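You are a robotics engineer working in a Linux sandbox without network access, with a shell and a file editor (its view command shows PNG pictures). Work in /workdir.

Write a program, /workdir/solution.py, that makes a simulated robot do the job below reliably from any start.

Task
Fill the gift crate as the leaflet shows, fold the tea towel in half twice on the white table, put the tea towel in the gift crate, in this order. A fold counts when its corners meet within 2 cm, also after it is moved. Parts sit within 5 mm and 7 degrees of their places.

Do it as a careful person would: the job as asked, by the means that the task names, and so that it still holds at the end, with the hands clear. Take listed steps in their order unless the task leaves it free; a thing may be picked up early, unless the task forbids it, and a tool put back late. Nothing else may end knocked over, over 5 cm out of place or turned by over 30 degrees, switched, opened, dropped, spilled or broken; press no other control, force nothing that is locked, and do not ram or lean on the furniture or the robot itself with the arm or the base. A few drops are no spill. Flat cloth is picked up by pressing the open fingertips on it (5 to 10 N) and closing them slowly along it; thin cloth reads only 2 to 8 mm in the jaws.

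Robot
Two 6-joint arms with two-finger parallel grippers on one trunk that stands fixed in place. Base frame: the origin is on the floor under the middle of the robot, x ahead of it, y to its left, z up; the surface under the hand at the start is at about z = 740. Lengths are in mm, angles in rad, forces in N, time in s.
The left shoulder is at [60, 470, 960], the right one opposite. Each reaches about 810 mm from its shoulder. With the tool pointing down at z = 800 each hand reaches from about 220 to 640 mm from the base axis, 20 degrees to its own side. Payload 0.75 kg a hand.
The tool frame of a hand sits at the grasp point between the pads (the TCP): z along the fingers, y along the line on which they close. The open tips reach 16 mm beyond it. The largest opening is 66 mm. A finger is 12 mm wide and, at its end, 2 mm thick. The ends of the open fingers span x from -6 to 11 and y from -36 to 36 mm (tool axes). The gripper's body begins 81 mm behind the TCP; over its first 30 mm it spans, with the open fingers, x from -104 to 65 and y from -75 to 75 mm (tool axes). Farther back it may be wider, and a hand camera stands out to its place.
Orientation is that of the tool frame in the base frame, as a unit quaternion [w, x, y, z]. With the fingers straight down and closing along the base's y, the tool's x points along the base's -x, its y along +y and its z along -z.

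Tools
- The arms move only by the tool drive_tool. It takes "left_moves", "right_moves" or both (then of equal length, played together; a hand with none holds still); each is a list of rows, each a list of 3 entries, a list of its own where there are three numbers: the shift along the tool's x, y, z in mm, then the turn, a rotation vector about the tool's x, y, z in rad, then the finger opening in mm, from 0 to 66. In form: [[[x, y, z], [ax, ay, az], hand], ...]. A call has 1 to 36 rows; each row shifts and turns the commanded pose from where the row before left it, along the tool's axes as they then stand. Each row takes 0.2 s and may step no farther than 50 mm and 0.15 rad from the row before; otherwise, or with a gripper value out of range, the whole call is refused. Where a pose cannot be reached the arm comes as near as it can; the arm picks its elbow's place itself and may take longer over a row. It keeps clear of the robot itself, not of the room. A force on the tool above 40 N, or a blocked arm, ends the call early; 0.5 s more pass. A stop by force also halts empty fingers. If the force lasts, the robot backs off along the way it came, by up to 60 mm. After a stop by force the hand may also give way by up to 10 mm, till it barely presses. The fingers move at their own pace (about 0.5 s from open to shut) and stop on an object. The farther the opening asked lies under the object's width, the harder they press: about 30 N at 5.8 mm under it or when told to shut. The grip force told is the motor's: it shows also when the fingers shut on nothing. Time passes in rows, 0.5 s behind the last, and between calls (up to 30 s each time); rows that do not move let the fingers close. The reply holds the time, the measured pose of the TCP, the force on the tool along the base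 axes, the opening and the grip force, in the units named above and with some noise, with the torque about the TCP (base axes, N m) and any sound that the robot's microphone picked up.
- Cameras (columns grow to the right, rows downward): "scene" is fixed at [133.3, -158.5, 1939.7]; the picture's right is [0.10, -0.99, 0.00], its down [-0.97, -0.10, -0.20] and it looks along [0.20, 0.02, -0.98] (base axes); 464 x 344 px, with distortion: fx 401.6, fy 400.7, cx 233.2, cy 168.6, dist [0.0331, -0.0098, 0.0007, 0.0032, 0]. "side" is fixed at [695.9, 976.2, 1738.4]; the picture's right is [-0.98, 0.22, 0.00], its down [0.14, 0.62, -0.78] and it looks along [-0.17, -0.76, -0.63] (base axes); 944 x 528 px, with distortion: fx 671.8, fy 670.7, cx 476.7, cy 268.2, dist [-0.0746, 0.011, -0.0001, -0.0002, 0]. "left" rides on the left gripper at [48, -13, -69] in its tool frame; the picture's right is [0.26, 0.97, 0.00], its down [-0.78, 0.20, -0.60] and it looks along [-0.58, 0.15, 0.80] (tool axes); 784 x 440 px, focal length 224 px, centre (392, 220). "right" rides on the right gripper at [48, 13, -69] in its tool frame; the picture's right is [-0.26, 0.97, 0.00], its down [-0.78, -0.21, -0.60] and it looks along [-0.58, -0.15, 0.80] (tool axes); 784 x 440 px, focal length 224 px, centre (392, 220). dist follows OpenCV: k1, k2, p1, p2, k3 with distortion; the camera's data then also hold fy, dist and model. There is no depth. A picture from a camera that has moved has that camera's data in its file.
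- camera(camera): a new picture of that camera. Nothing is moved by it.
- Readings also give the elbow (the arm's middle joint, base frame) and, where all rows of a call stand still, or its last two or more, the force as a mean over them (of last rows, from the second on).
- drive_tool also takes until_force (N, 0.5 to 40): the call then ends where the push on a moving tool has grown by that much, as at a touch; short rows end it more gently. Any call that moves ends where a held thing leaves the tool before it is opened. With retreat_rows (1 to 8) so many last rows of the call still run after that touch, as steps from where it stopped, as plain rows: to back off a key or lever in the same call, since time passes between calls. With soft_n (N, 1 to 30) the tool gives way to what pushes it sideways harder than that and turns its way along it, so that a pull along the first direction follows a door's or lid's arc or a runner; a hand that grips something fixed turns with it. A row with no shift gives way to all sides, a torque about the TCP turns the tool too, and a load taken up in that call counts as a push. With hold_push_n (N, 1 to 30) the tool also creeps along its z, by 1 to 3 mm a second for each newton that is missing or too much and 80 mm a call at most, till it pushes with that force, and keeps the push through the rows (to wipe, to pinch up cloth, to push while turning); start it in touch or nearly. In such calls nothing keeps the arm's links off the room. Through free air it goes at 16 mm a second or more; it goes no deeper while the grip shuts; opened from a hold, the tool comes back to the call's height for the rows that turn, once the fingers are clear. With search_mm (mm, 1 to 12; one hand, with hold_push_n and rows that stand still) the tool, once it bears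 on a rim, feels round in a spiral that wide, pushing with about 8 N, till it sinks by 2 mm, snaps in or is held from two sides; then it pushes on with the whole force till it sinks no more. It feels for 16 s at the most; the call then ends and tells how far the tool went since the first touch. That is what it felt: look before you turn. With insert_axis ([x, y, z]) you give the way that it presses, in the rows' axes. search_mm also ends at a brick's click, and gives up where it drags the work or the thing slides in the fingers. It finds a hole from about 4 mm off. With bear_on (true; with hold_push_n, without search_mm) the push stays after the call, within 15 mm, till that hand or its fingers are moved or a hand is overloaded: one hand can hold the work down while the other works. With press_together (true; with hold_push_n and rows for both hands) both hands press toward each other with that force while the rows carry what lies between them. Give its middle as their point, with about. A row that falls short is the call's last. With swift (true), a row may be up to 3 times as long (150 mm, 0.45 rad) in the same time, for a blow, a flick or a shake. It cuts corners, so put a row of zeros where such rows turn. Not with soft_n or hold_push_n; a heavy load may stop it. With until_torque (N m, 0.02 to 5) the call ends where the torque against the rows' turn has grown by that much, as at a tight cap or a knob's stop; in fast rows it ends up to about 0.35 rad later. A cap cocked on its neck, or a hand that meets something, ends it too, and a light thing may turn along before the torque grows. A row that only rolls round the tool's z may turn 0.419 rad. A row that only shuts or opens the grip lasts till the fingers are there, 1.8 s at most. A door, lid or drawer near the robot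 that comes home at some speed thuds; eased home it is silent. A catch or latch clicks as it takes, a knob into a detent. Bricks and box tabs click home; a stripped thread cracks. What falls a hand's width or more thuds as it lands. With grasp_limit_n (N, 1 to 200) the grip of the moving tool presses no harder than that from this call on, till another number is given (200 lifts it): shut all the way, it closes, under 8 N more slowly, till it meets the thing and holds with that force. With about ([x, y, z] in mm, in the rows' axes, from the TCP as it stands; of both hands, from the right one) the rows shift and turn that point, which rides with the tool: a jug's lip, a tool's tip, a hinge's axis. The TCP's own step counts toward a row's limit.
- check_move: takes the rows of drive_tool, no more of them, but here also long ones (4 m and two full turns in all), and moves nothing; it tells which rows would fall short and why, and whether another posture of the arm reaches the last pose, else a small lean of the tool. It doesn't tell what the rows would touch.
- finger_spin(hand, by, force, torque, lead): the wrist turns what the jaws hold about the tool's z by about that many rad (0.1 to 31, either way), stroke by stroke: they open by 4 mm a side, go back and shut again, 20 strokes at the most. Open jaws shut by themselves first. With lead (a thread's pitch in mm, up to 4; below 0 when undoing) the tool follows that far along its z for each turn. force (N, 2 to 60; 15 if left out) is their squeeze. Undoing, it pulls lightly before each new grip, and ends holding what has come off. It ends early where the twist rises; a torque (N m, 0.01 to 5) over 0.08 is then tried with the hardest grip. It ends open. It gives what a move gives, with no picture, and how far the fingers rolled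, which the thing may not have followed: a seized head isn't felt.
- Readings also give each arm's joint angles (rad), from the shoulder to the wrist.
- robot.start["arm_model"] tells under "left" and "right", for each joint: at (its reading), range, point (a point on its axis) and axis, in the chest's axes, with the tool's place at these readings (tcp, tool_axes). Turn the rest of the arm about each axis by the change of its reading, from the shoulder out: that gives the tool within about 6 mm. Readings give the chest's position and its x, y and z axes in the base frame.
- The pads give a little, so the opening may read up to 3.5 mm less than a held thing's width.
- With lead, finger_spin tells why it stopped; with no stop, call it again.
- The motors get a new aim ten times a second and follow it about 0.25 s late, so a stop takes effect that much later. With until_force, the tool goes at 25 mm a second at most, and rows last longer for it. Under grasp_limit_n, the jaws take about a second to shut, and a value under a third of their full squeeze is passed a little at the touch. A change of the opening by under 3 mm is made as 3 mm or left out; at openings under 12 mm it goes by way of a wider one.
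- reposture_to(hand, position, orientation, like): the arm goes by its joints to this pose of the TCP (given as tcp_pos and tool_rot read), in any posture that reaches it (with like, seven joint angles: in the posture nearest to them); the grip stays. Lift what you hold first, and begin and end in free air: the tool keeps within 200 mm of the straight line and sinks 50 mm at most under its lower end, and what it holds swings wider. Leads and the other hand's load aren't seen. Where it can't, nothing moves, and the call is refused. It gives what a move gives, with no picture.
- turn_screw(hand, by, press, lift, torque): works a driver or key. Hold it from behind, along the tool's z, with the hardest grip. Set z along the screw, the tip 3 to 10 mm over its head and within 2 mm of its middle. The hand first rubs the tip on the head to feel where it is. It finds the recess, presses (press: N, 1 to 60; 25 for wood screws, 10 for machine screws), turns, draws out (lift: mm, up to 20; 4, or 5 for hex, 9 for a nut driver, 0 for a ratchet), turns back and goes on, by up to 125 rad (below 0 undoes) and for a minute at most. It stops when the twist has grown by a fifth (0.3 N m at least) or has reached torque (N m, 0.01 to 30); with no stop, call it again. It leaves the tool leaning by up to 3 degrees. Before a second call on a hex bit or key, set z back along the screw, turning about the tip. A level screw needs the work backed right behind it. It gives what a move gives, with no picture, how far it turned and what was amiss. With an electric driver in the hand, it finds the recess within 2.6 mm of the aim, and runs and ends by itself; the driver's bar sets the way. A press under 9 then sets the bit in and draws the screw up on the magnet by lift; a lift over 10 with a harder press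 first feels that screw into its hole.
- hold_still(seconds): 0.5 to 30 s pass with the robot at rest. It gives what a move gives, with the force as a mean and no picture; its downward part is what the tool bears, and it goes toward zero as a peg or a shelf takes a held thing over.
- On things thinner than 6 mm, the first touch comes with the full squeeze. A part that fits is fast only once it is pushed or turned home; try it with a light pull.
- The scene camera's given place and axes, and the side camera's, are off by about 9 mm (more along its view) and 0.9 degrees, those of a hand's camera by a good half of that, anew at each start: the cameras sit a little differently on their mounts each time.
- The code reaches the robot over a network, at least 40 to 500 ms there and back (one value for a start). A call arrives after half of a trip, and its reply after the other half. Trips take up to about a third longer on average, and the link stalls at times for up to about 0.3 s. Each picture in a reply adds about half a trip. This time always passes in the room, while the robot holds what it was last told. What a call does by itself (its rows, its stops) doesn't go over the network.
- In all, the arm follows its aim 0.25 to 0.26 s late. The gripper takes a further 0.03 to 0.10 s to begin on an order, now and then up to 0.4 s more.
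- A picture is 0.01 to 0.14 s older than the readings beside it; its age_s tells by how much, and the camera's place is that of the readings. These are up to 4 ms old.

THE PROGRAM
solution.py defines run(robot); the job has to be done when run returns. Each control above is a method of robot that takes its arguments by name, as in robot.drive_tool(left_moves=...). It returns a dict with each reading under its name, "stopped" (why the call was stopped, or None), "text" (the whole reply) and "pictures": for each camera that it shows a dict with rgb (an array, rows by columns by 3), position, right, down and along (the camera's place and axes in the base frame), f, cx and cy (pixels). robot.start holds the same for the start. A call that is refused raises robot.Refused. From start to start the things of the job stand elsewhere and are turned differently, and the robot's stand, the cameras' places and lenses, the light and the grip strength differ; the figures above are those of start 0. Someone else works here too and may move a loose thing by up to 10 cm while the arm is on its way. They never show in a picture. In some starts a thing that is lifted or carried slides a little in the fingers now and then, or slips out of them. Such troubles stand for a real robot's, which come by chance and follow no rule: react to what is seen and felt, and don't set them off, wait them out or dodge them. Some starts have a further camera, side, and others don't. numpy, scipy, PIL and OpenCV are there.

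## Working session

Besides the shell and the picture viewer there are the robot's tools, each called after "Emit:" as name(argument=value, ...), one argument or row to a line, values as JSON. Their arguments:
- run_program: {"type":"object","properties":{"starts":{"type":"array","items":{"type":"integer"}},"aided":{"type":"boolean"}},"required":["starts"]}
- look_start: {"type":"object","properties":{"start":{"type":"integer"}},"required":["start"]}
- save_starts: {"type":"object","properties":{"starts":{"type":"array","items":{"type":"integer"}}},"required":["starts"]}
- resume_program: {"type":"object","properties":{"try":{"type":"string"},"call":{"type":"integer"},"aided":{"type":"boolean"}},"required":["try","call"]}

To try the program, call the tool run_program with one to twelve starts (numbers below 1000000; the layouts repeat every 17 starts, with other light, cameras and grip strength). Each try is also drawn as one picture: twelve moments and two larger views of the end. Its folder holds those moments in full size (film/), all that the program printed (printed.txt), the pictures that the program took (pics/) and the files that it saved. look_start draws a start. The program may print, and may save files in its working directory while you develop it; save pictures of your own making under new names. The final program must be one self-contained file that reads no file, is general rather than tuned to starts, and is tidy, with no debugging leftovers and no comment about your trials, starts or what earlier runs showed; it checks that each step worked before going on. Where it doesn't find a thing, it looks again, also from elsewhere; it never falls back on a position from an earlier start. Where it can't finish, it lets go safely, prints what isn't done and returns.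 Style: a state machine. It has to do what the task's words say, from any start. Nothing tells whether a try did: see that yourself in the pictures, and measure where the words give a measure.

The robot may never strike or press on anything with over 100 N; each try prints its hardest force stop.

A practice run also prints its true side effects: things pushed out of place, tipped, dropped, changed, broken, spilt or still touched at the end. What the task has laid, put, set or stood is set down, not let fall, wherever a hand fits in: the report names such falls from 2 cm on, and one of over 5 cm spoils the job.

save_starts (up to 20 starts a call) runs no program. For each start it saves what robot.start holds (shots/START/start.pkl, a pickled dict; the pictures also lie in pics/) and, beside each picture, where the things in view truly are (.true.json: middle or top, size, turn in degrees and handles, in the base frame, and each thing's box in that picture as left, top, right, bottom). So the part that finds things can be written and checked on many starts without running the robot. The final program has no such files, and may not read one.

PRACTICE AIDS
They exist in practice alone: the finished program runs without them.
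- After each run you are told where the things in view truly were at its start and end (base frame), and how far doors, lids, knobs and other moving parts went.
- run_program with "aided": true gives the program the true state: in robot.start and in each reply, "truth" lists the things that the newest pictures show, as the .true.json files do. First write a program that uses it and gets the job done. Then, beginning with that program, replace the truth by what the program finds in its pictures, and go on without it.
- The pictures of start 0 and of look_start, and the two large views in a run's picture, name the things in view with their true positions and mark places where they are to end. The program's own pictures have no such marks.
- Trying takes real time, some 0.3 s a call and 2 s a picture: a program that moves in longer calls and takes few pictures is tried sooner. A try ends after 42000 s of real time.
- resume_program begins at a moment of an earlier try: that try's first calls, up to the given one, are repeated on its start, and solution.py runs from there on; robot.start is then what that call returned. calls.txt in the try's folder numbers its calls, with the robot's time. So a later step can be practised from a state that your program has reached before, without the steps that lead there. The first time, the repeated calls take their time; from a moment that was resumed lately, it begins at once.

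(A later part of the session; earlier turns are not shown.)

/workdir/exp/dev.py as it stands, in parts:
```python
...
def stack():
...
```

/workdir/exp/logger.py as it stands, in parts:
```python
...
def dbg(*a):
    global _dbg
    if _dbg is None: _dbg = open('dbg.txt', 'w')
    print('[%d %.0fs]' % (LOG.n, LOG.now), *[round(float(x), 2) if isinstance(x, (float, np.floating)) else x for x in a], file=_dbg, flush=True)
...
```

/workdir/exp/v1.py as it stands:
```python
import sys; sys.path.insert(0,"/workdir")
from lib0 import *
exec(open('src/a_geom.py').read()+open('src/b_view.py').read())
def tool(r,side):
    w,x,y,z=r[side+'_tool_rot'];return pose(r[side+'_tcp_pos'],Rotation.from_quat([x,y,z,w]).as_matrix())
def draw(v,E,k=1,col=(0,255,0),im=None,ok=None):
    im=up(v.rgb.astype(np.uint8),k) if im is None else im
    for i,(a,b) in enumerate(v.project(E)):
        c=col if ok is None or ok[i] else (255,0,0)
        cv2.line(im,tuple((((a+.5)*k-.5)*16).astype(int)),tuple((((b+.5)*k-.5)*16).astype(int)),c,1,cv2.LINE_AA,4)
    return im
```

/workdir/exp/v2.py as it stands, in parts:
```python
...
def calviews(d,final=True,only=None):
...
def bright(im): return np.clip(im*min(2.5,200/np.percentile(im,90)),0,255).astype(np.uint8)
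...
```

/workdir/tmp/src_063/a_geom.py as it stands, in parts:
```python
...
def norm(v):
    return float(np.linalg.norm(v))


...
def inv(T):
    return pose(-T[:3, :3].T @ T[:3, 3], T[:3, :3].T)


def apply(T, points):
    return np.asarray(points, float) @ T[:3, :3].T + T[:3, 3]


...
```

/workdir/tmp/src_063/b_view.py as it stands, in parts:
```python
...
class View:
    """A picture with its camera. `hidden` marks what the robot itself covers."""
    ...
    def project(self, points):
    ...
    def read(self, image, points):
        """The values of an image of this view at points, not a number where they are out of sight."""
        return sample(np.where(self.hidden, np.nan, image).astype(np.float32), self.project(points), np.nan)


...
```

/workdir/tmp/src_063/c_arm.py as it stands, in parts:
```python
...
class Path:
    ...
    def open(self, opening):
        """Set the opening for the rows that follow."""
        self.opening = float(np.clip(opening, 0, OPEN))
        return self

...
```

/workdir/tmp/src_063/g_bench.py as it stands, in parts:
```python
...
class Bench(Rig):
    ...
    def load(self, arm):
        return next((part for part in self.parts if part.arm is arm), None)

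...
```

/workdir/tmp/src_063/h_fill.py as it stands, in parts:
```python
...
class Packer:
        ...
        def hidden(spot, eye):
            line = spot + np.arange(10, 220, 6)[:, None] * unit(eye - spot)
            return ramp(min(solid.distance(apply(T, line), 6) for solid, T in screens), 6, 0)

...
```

View /workdir/tmp/a.png

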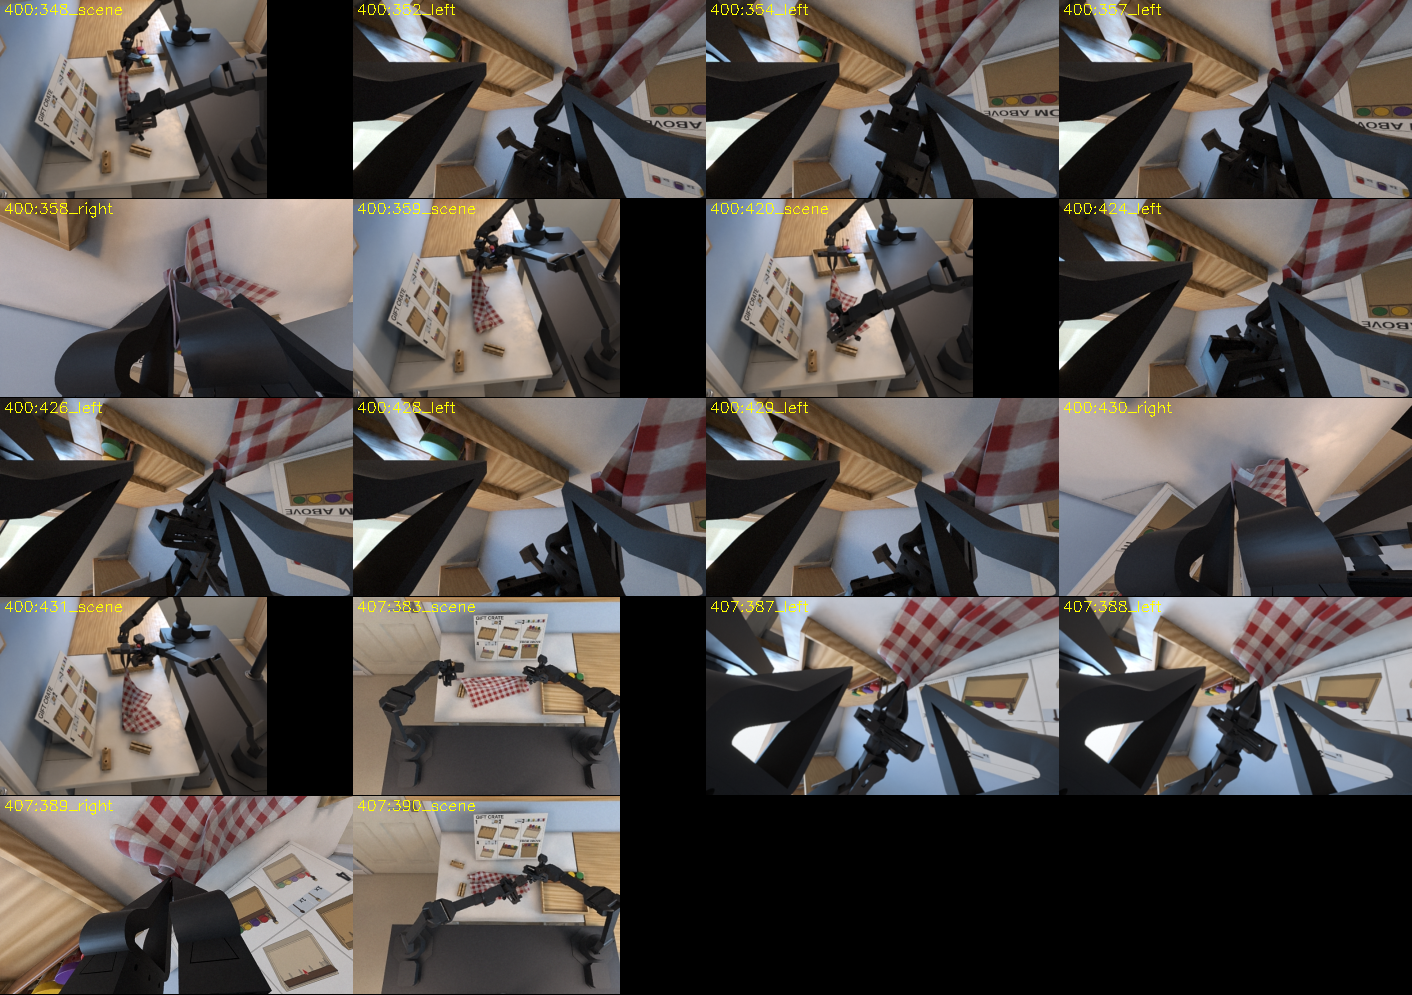

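```bash
cd /workdir && grep -E '^\[(28[1-9]|29[0-9]|3[0-4][0-9]|36[4-9]|3[7-9][0-9]|4[01][0-9]) ' runs/063_start400/dbg.txt | grep -E 'drew|lowest|caught|stretch|==' | sed -E 's/ +/ /g; s/\. / /g; s/\[ /[/g' | cut -c1-200; echo; grep -E '^\[(31[6-9]|3[2-5][0-9]) ' runs/063_start415/dbg.txt | grep -E 'drew|lowest|caught|stretch|==' | sed -E 's/ +/ /g; s/\. / /g; s/\[ /[/g' | cut -c1-200;  echo; grep -E '^\[(7[5-9][0-9]|8[0-4][0-9]) ' runs/063_start406/dbg.txt | grep -E 'drew|lowest|caught|stretch|==' | sed -E 's/ +/ /g; s/\. / /g; s/\[ /[/g' | cut -c1-200
```

```text
[281 351s] == LIFT_TOWEL
[292 373s] drew [6.5] [376 38 956.] | [507 69 741.] [398 92 741.] [362 5 954.] [375 111 967.]
[292 373s] == TAKE_DIAGONAL
[293 378s] drew [4.7] [360 52 1335.] | [426 60 965.] [297 115 998.] [387 41 1342.] [297 77 1289.]
[301 386s] lowest [417 41 985.] 1.47 true [11 21 -18.]
[305 390s] caught 0.0 [446 83 971.] [279 99 1000.] [387 42 1344.] [296 80 1292.]
[307 394s] drew [4.7] [360 50 1337.] | [416 96 987.] [383 107 1009.] [364 19 1349.] [342 120 1298.]
[315 403s] lowest [409 73 1009.] 3.96 true [3 25 -22.]
[318 406s] caught 2.2 [404 110 991.] [387 141 1014.] [363 19 1349.] [341 121 1298.]
[319 409s] drew [4.3, 2.2] [357 203 1070.] [359 -104 1074.] | [358 -83 1054.] [363 -81 974.] [356 170 1064.] [369 258 1054.]
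[322 412s] stretch 359.19 [5 9 9 19.] [2.3 -7.6 0.8] [4.2 9.4 0.1] [355 -110 1054.] [342 -56 976.] [353 194 1067.] [359 192 912.]
[323 414s] drew [4.3, 2.2] [359 160 907.] [360 -61 1131.] | [364 -67 1117.] [289 -70 1037.] [359 127 892.] [366 39 801.]
[325 418s] == TAKE_DIAGONAL
[326 420s] drew [2.2] [362 52 1338.] | [365 49 1322.] [303 70 1242.] [324 46 956.] [413 35 1000.]
[334 429s] lowest [319 68 980.] 3.01 true [4 -17 -23.]
[337 433s] caught 1.8 [365 49 1323.] [304 73 1244.] [323 28 966.] [412 33 1001.]
[338 436s] drew [1.8, 2.5] [360 222 1069.] [361 -119 1073.] | [375 -113 1054.] [347 -94 959.] [363 200 1050.] [357 192 921.]
[343 440s] stretch 433.77 [1 2 1 3 7 18.] [4.1 -8.6 1.3] [3.1 8.5 1.1] [366 -163 1056.] [339 -90 975.] [336 250 1055.] [377 149 909.]
[343 440s] == TAKE_EDGE
[344 442s] drew [1.8, 2.2] [266 298 1033.] [262 -120 1030.] | [274 -120 1012.] [236 -63 923.] [248 281 1015.] [268 197 857.]
[345 445s] drew [1.8, 2.2] [177 301 1026.] [178 -121 1027.] | [191 -121 1010.] [176 -64 919.] [158 283 1007.] [178 193 852.]
[346 447s] drew [1.8, 2.2] [178 300 939.] [178 -119 941.] | [188 -123 923.] [167 -63 834.] [161 283 920.] [180 200 761.]
[347 451s] drew [1.8, 2.5] [460 298 837.] [461 -119 838.] | [469 -122 816.] [414 -69 741.] [443 290 813.] [349 187 741.]
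[349 453s] drew [1.8, 2.5] [457 184 784.] [461 -117 839.] | [469 -120 818.] [404 -95 742.] [440 175 760.] [359 175 741.]
[364 478s] == LIFT_TOWEL
[376 504s] drew [2.2] [387 11 962.] | [379 13 938.] [352 52 803.] [402 -44 741.] [491 -14 743.]
[376 504s] == TAKE_DIAGONAL
[377 508s] drew [2.2] [360 51 1336.] | [349 59 1325.] [334 138 1216.] [368 111 946.] [332 50 990.]
[385 517s] lowest [372 109 969.] 2.6 true [-9 -2 -21.]
[389 521s] caught 1.8 [349 59 1326.] [330 139 1217.] [371 112 947.] [342 50 991.]
[390 525s] drew [1.8, 2.2] [359 222 1071.] [358 -124 1074.] | [342 -112 1067.] [321 -68 922.] [351 241 1059.] [318 178 917.]
[395 529s] stretch 449.38 [4 5 7 7 14 10.] [3.6 -3.5 0.9] [3.2 4.2 -0.3] [340 -170 1059.] [335 -67 938.] [352 293 1086.] [343 130 882.]
[396 532s] drew [1.4, 2.2] [361 188 1157.] [357 -86 882.] | [345 -78 876.] [331 82 821.] [353 207 1169.] [406 196 929.]
[398 536s] == TAKE_DIAGONAL
[399 538s] drew [1.4] [362 48 1332.] | [385 -17 902.] [326 70 998.] [345 69 1334.] [394 78 1118.]
[407 546s] lowest [369 -20 922.] 2.25 true [9 -9 -17.]
[411 550s] caught 1.8 [381 -5 900.] [329 58 999.] [345 68 1336.] [391 80 1119.]
[412 554s] drew [1.4, 1.8] [361 251 1072.] [362 -150 1071.] | [361 -149 1048.] [354 -79 911.] [345 268 1081.] [364 146 861.]
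[415 557s] stretch 461.95 [-3 -1 -2 -1.] [3 -1.8 1.5] [3.2 2.6 1.4] [360 -180 1047.] [338 -49 900.] [344 298 1079.] [377 155 868.]
[415 557s] == TAKE_EDGE
[416 558s] drew [1.4, 1.8] [265 328 1028.] [264 -120 1029.] | [259 -122 1006.] [235 2 853.] [250 345 1036.] [271 211 821.]
[417 561s] drew [1.4, 1.8] [201 327 1021.] [180 -121 1025.] | [176 -123 1003.] [163 0 849.] [186 344 1030.] [201 208 815.]
[418 563s] drew [1.4, 1.8] [203 327 936.] [181 -119 940.] | [176 -123 918.] [165 1 761.] [189 342 947.] [216 208 741.]
[419 567s] drew [1.4, 1.8] [461 325 836.] [460 -119 839.] | [455 -125 817.] [333 4 748.] [451 335 854.] [306 207 741.]

[316 495s] drew [3.1] [434 26 968.] | [563 46 741.] [475 75 741.] [424 29 961.] [466 84 873.]
[316 495s] == TAKE_DIAGONAL
[317 499s] drew [2.9] [356 59 1349.] | [411 -2 964.] [420 37 1041.] [361 65 1335.] [419 64 1184.]
[320 506s] drew [2.9] [358 54 1214.] | [315 -3 794.] [376 -35 887.] [375 60 1211.] [382 39 1033.]
[323 512s] drew [2.9] [358 54 1213.] | [417 3 807.] [427 68 882.] [347 50 1202.] [394 82 1024.]
[331 522s] lowest [416 38 836.] 22.89 true [1 -34 -29.]
[332 526s] drew [2.9] [359 55 1215.] | [336 -20 803.] [397 -24 889.] [370 65 1203.] [394 39 1035.]
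[335 531s] drew [2.9] [358 55 1215.] | [373 -21 808.] [429 22 886.] [351 60 1201.] [399 55 1028.]
[343 541s] lowest [365 7 827.] 6.03 true [10 -25 -19.]
[347 547s] caught 0.4 [369 -30 808.] [425 27 886.] [349 61 1202.] [398 60 1029.]
[349 551s] drew [2.9] [357 54 1214.] | [362 -24 804.] [428 4 887.] [358 64 1200.] [397 53 1033.]
[354 553s] == RESCUE_TOWEL
[357 567s] drew [2.9] [344 -84 799.] | [500 -189 742.] [516 -102 742.] [342 -69 790.] [474 -62 750.]
[358 569s] == LIFT_TOWEL

[753 1160s] lowest [292 0 941.] 2.6 true [-14 6 -15.]
[756 1163s] caught 0.0 [421 71 1087.] [279 13 924.] [271 15 927.] [428 78 1076.]
[758 1168s] drew [1.9] [358 51 1212.] | [303 14 1093.] [448 91 930.] [455 90 933.] [300 3 1080.]
[766 1177s] lowest [388 85 943.] 4.47 true [52 6 -15.]
[769 1181s] caught 3.3 [311 7 1088.] [431 131 941.] [427 128 939.] [307 0 1071.]
[770 1184s] drew [2.0, 3.3] [359 174 1075.] [357 -73 1072.] | [333 106 1063.] [364 -36 1053.] [354 -42 1048.] [338 118 1064.]
[773 1187s] stretch 299.72 [2 4 6 16.] [2.4 -8.3 1.4] [4.1 8.9 -0.5] [287 106 984.] [374 -60 1055.] [389 -76 1064.] [330 77 941.]
[774 1189s] drew [1.9, 3.4] [361 137 937.] [358 -41 1113.] | [317 26 915.] [391 -22 1095.] [402 -25 1109.] [310 7 912.]
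[776 1192s] == TAKE_DIAGONAL
[777 1195s] drew [3.3] [353 50 1339.] | [342 102 1148.] [382 47 1324.] [389 28 1339.] [343 118 1150.]
[780 1200s] drew [3.2] [357 51 1210.] | [291 65 976.] [377 99 1201.] [380 94 1209.] [285 48 984.]
[788 1208s] lowest [342 100 956.] 3.15 true [-49 -37 20.]
[791 1216s] caught 2.6 [300 51 977.] [376 100 1199.] [380 95 1209.] [287 34 986.]
[792 1218s] drew [2.6, 3.1] [359 168 1074.] [359 -65 1074.] | [336 150 936.] [386 -19 1064.] [387 -28 1076.] [345 123 918.]
[796 1222s] stretch 305.91 [-1 -1 1 7 14.] [3.3 -6.8 -0.1] [3 9.5 2.4] [331 111 951.] [366 -52 1048.] [375 -60 1069.] [342 83 928.]
[797 1224s] drew [2.8, 3.1] [359 144 1116.] [360 -42 931.] | [366 137 966.] [375 14 927.] [387 -9 945.] [398 139 937.]
[799 1228s] == TAKE_DIAGONAL
[800 1230s] drew [2.8] [352 55 1348.] | [357 71 1208.] [379 7 1073.] [365 17 1048.] [385 102 1185.]
[803 1236s] drew [2.8] [358 53 1211.] | [381 62 1061.] [339 -4 921.] [333 2 899.] [440 71 1052.]
[811 1243s] lowest [334 1 919.] 4.4 true [-2 4 -22.]
[814 1247s] caught 2.1 [380 65 1059.] [337 -1 925.] [338 -4 900.] [442 66 1050.]
[815 1250s] drew [2.6, 2.1] [360 184 1075.] [361 -85 1073.] | [364 108 934.] [360 -96 1085.] [359 -107 1063.] [376 71 912.]
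[819 1254s] stretch 343.26 [0 1 4 6 14.] [3 -6.7 0.4] [3.9 6.6 1.1] [351 119 947.] [352 -130 1086.] [350 -144 1068.] [358 84 935.]
[820 1256s] drew [2.8, 2.1] [362 153 921.] [357 -55 1128.] | [344 -9 886.] [356 -63 1141.] [355 -77 1122.] [350 -41 900.]
[822 1259s] == TAKE_DIAGONAL
[823 1262s] drew [2.1] [353 51 1341.] | [336 5 1130.] [346 37 1346.] [343 38 1323.] [352 37 1131.]
[826 1268s] drew [2.0] [357 50 1213.] | [360 23 950.] [347 40 1219.] [363 27 1211.] [366 -8 979.]
[834 1276s] lowest [320 118 925.] 1.64 true [28 -103 24.]
[838 1280s] caught 2.3 [352 0 952.] [347 40 1216.] [363 28 1208.] [371 -5 975.]
[839 1283s] drew [2.3, 2.0] [360 188 1069.] [357 -87 1074.] | [376 157 963.] [346 -92 1084.] [361 -108 1080.] [386 120 930.]
[843 1286s] stretch 345.1 [-1 -0 2 8 17.] [3.5 -7.1 0.3] [3.2 10 1.9] [362 138 980.] [339 -128 1085.] [354 -144 1081.] [374 98 947.]
[844 1288s] drew [2.4, 2.0] [359 159 1126.] [361 -54 921.] | [387 202 1030.] [353 -58 934.] [367 -74 930.] [394 198 981.]
[846 1292s] == TAKE_DIAGONAL
```

```bash
cd /workdir
cat exp/v2.py; sed -n 1,60p tmp/vf.py; grep -n "def towel_points" -A22 src/g_bench.py; grep -n "def on_towel" -A10 src/g_bench.py;  grep -n "def towel_pixels" -A22 src/g_bench.py; grep -n "def overhead" -A16 src/*.py; grep -n "def peek" -A14 src/*.py
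```

```text
import sys, os; sys.path.insert(0,"/workdir")
from lib0 import *
for _f in sorted(glob.glob('src/*.py')): exec(compile(open(_f).read(),_f,'exec'))
exec('def tool'+open('exp/v1.py').read().split('def tool')[1])
def g6(g): return np.r_[g[:3], g[3:] / DEG].round(1)
def calviews(d,final=True,only=None):
    "dict n -> calibrated View (with .cam .tool .truth .read)"
    C=pickle.load(open(f'runs/{d}/views.pkl','rb'));out={};th={}
    for n,name,kw,r,t in runlog(d):
        if 'left_tcp_pos' in r:last=r
        for t in r.get('truth') or []: th[t['name']+('_top' if 'top' in t else '')]=t
        if n in C and (only is None or n in only):
            (c,p),=r['pictures'].items();p=dict(p,rgb=rd(f'runs/{d}/'+p['rgb']));v=View(p,C[n][0 if final else 1]);v.picture=p
            v.hidden=np.unpackbits(C[n][2])[:v.hidden.size].reshape(v.hidden.shape)*255;v.cam=c;v.arm=None if c=='scene' else c;v.tool=C[n][3];v.truth=dict(th);v.rd=last;v.n=n;out[n]=v
    return out
def tpose(t,z=740): return pose(at_height(t['centre'],z),rot(t['yaw']*DEG*UP))
def bright(im): return np.clip(im*min(2.5,200/np.percentile(im,90)),0,255).astype(np.uint8)
def rect(v,o,u,w,ur,wr,k,g=10,gamma=1):
    a,b=np.meshgrid(np.arange(ur[0],ur[1],1/k),np.arange(wr[1],wr[0],-1/k))
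    px=v.project(o+a[...,None]*u+b[...,None]*w).astype(np.float32)
    im=bright(255*(np.maximum(cv2.remap(v.rgb,px,None,cv2.INTER_CUBIC),0)/255)**gamma)
    for x in range(int(np.ceil(ur[0]/g))*g,ur[1],g): im[::6,int((x-ur[0])*k)]=(0,255,0) if x else (0,0,255); cv2.putText(im,str(x),(int((x-ur[0])*k),10),0,.33,(255,0,255))
    for y in range(int(np.ceil(wr[0]/g+.01))*g,wr[1],g): im[int((wr[1]-y)*k),::6]=(0,255,0); cv2.putText(im,str(y),(0,int((wr[1]-y)*k)),0,.33,(255,0,255))
    return im
exec(open('exp/v2.py').read())
P=pickle.load(open('tmp/por.pkl','rb'))
def mkview(p):
    v=View(p['pic'],p['T']);v.hidden=np.unpackbits(p['hidden'])[:v.hidden.size].reshape(v.hidden.shape)*255;return v
def checks(stripes,size):
    return cv2.GaussianBlur(np.add.outer(*[((np.arange(size)+.5-s)%36<18).astype(np.float32) for s in stripes]),(0,0),1)
def match(view,corner,stripes,z,reach,size=44):
    red=1-np.exp(view.shades[...,1]-view.shades[...,0]);opts=[];tpl=checks(stripes,size)
    for turn in np.linspace(-.24,.24,13):
        frame=level(at_height(corner.tip,z),heading(corner.inward)-math.pi/4+turn)
        pic=np.nan_to_num(view.read(red,apply(frame,floor_plan((.5-reach,)*2,(reach+size,)*2,1,0))),nan=.35)
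        s=cv2.matchTemplate(pic,tpl,cv2.TM_CCOEFF_NORMED);i=np.unravel_index(s.argmax(),s.shape)
        opts.append((1-s.max(),frame@pose((i[0]-reach,i[1]-reach,0)),turn))
    return cheapest(opts)
def layers(p):
    "true corners bottom..top at this portrait"
    o,C=p['order'],p['C']+(3,-2,0)
    if o is None: return None,None
    idx=o if p['kind']!='F1' else o[:2] if p['side']=='left' else [o[3],o[2]]
    return idx,C[idx]
246:    def towel_points(self, view, area=WORK_AREA, cell=CELL, z=TABLE + 2):
247-        """The points of a level grid that the towel covers."""
248-        plan = floor_plan(*area, cell, z)
249-        return plan[self.on_towel(view, plan)]
250-
251-    def look_at_crate(self, arm):
252-        """A view of the crate, in which it lies exactly where it is thought to stand. Follows it if it has slid."""
253-        view = self.look(arm)
254-        bare = self.masked(view)
255-        fit = CRATE.fit(bare, self.crate, (4, 4, 2), 0.012, pose(arm.pose[:3, 3]))
256-        dbg('  crate', arm.side, fit.count, fit.merit, g6(fit.x))  # DEV
257-        if fit.count >= 15 and fit.score > 0.38:
258-            if arm is self.right and (norm(fit.x[:2]) > 2.5 or abs(fit.x[5]) > 0.012):
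259-                self.mark(CRATE, bare, fit)
260-            else:
261-                self.sighted(bare, self.marks[CRATE], fit)
262-            view.T = bare.T if arm is self.right else self.crate @ inv(fit.pose) @ bare.T
263-        elif fit.count >= 15 and arm is self.right:
264-            raise Trouble("the crate is not where it was")
265-        return view
266-
267-    def check_load(self, part, *views):
268-        """Make sure that the hand still holds the part, and measure how: in free air, or in some views of the crate."""
243:    def on_towel(self, view, points):
244-        return sample(255 * self.towel_pixels(view), view.project(points)) > 127
245-
246-    def towel_points(self, view, area=WORK_AREA, cell=CELL, z=TABLE + 2):
247-        """The points of a level grid that the towel covers."""
248-        plan = floor_plan(*area, cell, z)
249-        return plan[self.on_towel(view, plan)]
250-
251-    def look_at_crate(self, arm):
252-        """A view of the crate, in which it lies exactly where it is thought to stand. Follows it if it has slid."""
253-        view = self.look(arm)
235:    def towel_pixels(self, view):
236-        """The largest patches of red checks in a view, as a mask."""
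237-        jars = view.cover([apply(T, model.points) for model, T in self.things() if model in JARS.values()], 3)
238-        red = (view.shades @ vec(1, -1.8, 0.8) > 0.11) & (view.shades[..., 0] > -1.9) & (view.hidden | jars == 0)
239-        labels, count = ndimage.label(red, np.ones((3, 3)))
240-        sizes = np.r_[0, np.bincount(labels.ravel())[1:]]
241-        return (ndimage.binary_fill_holes((sizes > max(150, sizes.max() / 6))[labels]) > view.hidden).astype(np.uint8)
242-
243-    def on_towel(self, view, points):
244-        return sample(255 * self.towel_pixels(view), view.project(points)) > 127
245-
246-    def towel_points(self, view, area=WORK_AREA, cell=CELL, z=TABLE + 2):
247-        """The points of a level grid that the towel covers."""
248-        plan = floor_plan(*area, cell, z)
249-        return plan[self.on_towel(view, plan)]
250-
251-    def look_at_crate(self, arm):
252-        """A view of the crate, in which it lies exactly where it is thought to stand. Follows it if it has slid."""
253-        view = self.look(arm)
254-        bare = self.masked(view)
255-        fit = CRATE.fit(bare, self.crate, (4, 4, 2), 0.012, pose(arm.pose[:3, 3]))
256-        dbg('  crate', arm.side, fit.count, fit.merit, g6(fit.x))  # DEV
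257-        if fit.count >= 15 and fit.score > 0.38:
src/f_plan.py:203:def overhead(arm, point, height):
src/f_plan.py-204-    """A pose from which the hand's camera looks straight down on a point, with the fingers out of the way."""
src/f_plan.py-205-    options, way = [], heading(point - arm.shoulder)
src/f_plan.py-206-    for yaw, lean in itertools.product(np.arange(-6, 7) * 0.4, np.arange(-0.3, 0.8, 0.1)):
src/f_plan.py-207-        R = downward(way + yaw, lean, way)
src/f_plan.py-208-        T = pose(point + height * UP - R @ arm.camera[:3, 3], R)
src/f_plan.py-209-        options.append((arm.strain(T) + 30 * (R[2, 0] - 0.24) ** 2 + 3 * R[2, 1] ** 2, T))
src/f_plan.py-210-    cost, T = cheapest(options)
src/f_plan.py-211-    return T if cost < 9 else gaze(arm, point, height)
src/f_plan.py-212-
src/f_plan.py-213-
src/f_plan.py-214-def gaze(arm, point, distance, yaw=0.0, lean=0.25):
src/f_plan.py-215-    """A pose from which the hand's camera sees a point past the fingers; yaw counts from the arm's own way."""
src/f_plan.py-216-    options, way = [], heading(point - arm.shoulder)
src/f_plan.py-217-    for more_lean, less_yaw in itertools.product((0, 0.15, -0.15, 0.3, 0.45, 0.6, 0.75), (1, 0.5, 0)):
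src/f_plan.py-218-        R = downward(way + yaw * less_yaw, lean + more_lean)
src/f_plan.py-219-        T = pose(point - R @ (vec(48, 0, -69) + distance * unit((-0.2, 0, 1))), R)
src/g_bench.py:122:    def peek(self, arm, point, distance, yaw=0.0, lean=0.25):
src/g_bench.py-123-        self.go(arm, gaze(arm, point, distance, yaw, lean), OPEN)
src/g_bench.py-124-        return self.look(arm)
src/g_bench.py-125-
src/g_bench.py-126-    def mark(self, model, view, fit):
src/g_bench.py-127-        self.marks[model] = self.survey.landmark(fit.pose)
src/g_bench.py-128-        self.sighted(view, self.marks[model], fit)
src/g_bench.py-129-
src/g_bench.py-130-    def recognise(self, view, model, shift=4.0, turn=0.015):
src/g_bench.py-131-        """Look for a standing thing where it was, and learn from it. Tells whether it shows there."""
src/g_bench.py-132-        pivot = None if view.arm is None else pose(view.arm.pose[:3, 3])
src/g_bench.py-133-        fit = model.fit(view, self.marks[model].pose, shift, turn, pivot)
src/g_bench.py-134-        seen = fit.merit > 0.5 and fit.used.mean() > (0.15 if model is CRATE else 0.5)
src/g_bench.py-135-        dbg('  rec', view.arm and view.arm.side, model.colour, len(model.parts), fit.count, fit.merit, g6(fit.x)) if fit.count else 0  # DEV
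src/g_bench.py-136-        if seen:
```

```bash
cd /workdir && cat > tmp/c2d.py <<'E'
exec(open('exp/v2.py').read())
import re
out=[]
for d in sorted(glob.glob('runs/061_*')+glob.glob('runs/063_*')):
    txt=open(d+'/dbg.txt').read(); cps=pickle.load(open(d+'/cp.pkl','rb'))
    ms=list(re.finditer(r'\[(\d+) \S+\] CHECK2',txt))
    if not ms: continue
    V=calviews(d[5:],final=False,only=[int(m[1]) for m in ms])
    for m in ms:
        n=int(m[1]); v=V[n]; cp=cps[max(k for k in cps if k<=n)]; f=cp['folder']
        o=[int(x) for x in re.findall(r'F1 order (\d) (\d) (\d) (\d)',txt[:m.start()])[-1]]
        C=np.array(v.truth['tea towel']['own_corners'])
        if len(C)<4: continue
        out.append(dict(run=d[5:8]+'_'+d[-3:],n=n,pic=v.picture,T=v.T,hidden=np.packbits(v.hidden>0),place=f['place'],stripes=f['stripes'],C=C[o],crate=v.cam=='right',ref=f['corners'][0][0],cr=cp['crate']))
pickle.dump(out,open('tmp/c2.pkl','wb')); print(len(out))
E
python tmp/c2d.py && cat > tmp/c2v.py <<'E'
exec(open('exp/v2.py').read())
P=pickle.load(open('tmp/c2.pkl','rb'))
def mkview(p):
    v=View(p['pic'],p['T']);v.hidden=np.unpackbits(p['hidden'])[:v.hidden.size].reshape(v.hidden.shape)*255;return v
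tiles=[]
for p in [p for p in P if p['crate']][int(sys.argv[1]):int(sys.argv[2])]:
    v=mkview(p); T=p['place']; z=14 if p['crate'] else 8; k=1.35
    a,b=np.meshgrid(np.arange(-105,105,1/k),np.arange(135,-135,-1/k))
    px=v.project(apply(T,np.stack([a,b,0*a+z],-1))).astype(np.float32)
    im=bright(cv2.remap(v.rgb,px,None,cv2.INTER_CUBIC))
    C=apply(inv(T),p['C']+(3,-2,0))
    for c,col in zip(C,((0,0,255),(0,255,255),(0,255,0),(255,255,0))): cv2.circle(im,(int((c[0]+105)*k),int((135-c[1])*k)),3,col,-1)
    cv2.putText(im,'%s:%d m%d'%(p['run'],p['n'],np.linalg.norm(C[:,None]-C[None],axis=-1).max()),(2,12),0,.45,(255,255,0))
    tiles.append(im)
while len(tiles)%5: tiles.append(0*tiles[0])
cv2.imwrite('tmp/a.png',np.vstack([np.hstack(tiles[i:i+5]) for i in range(0,len(tiles),5)])[...,::-1])
E
python tmp/c2v.py 17 37
```

```text
78
```

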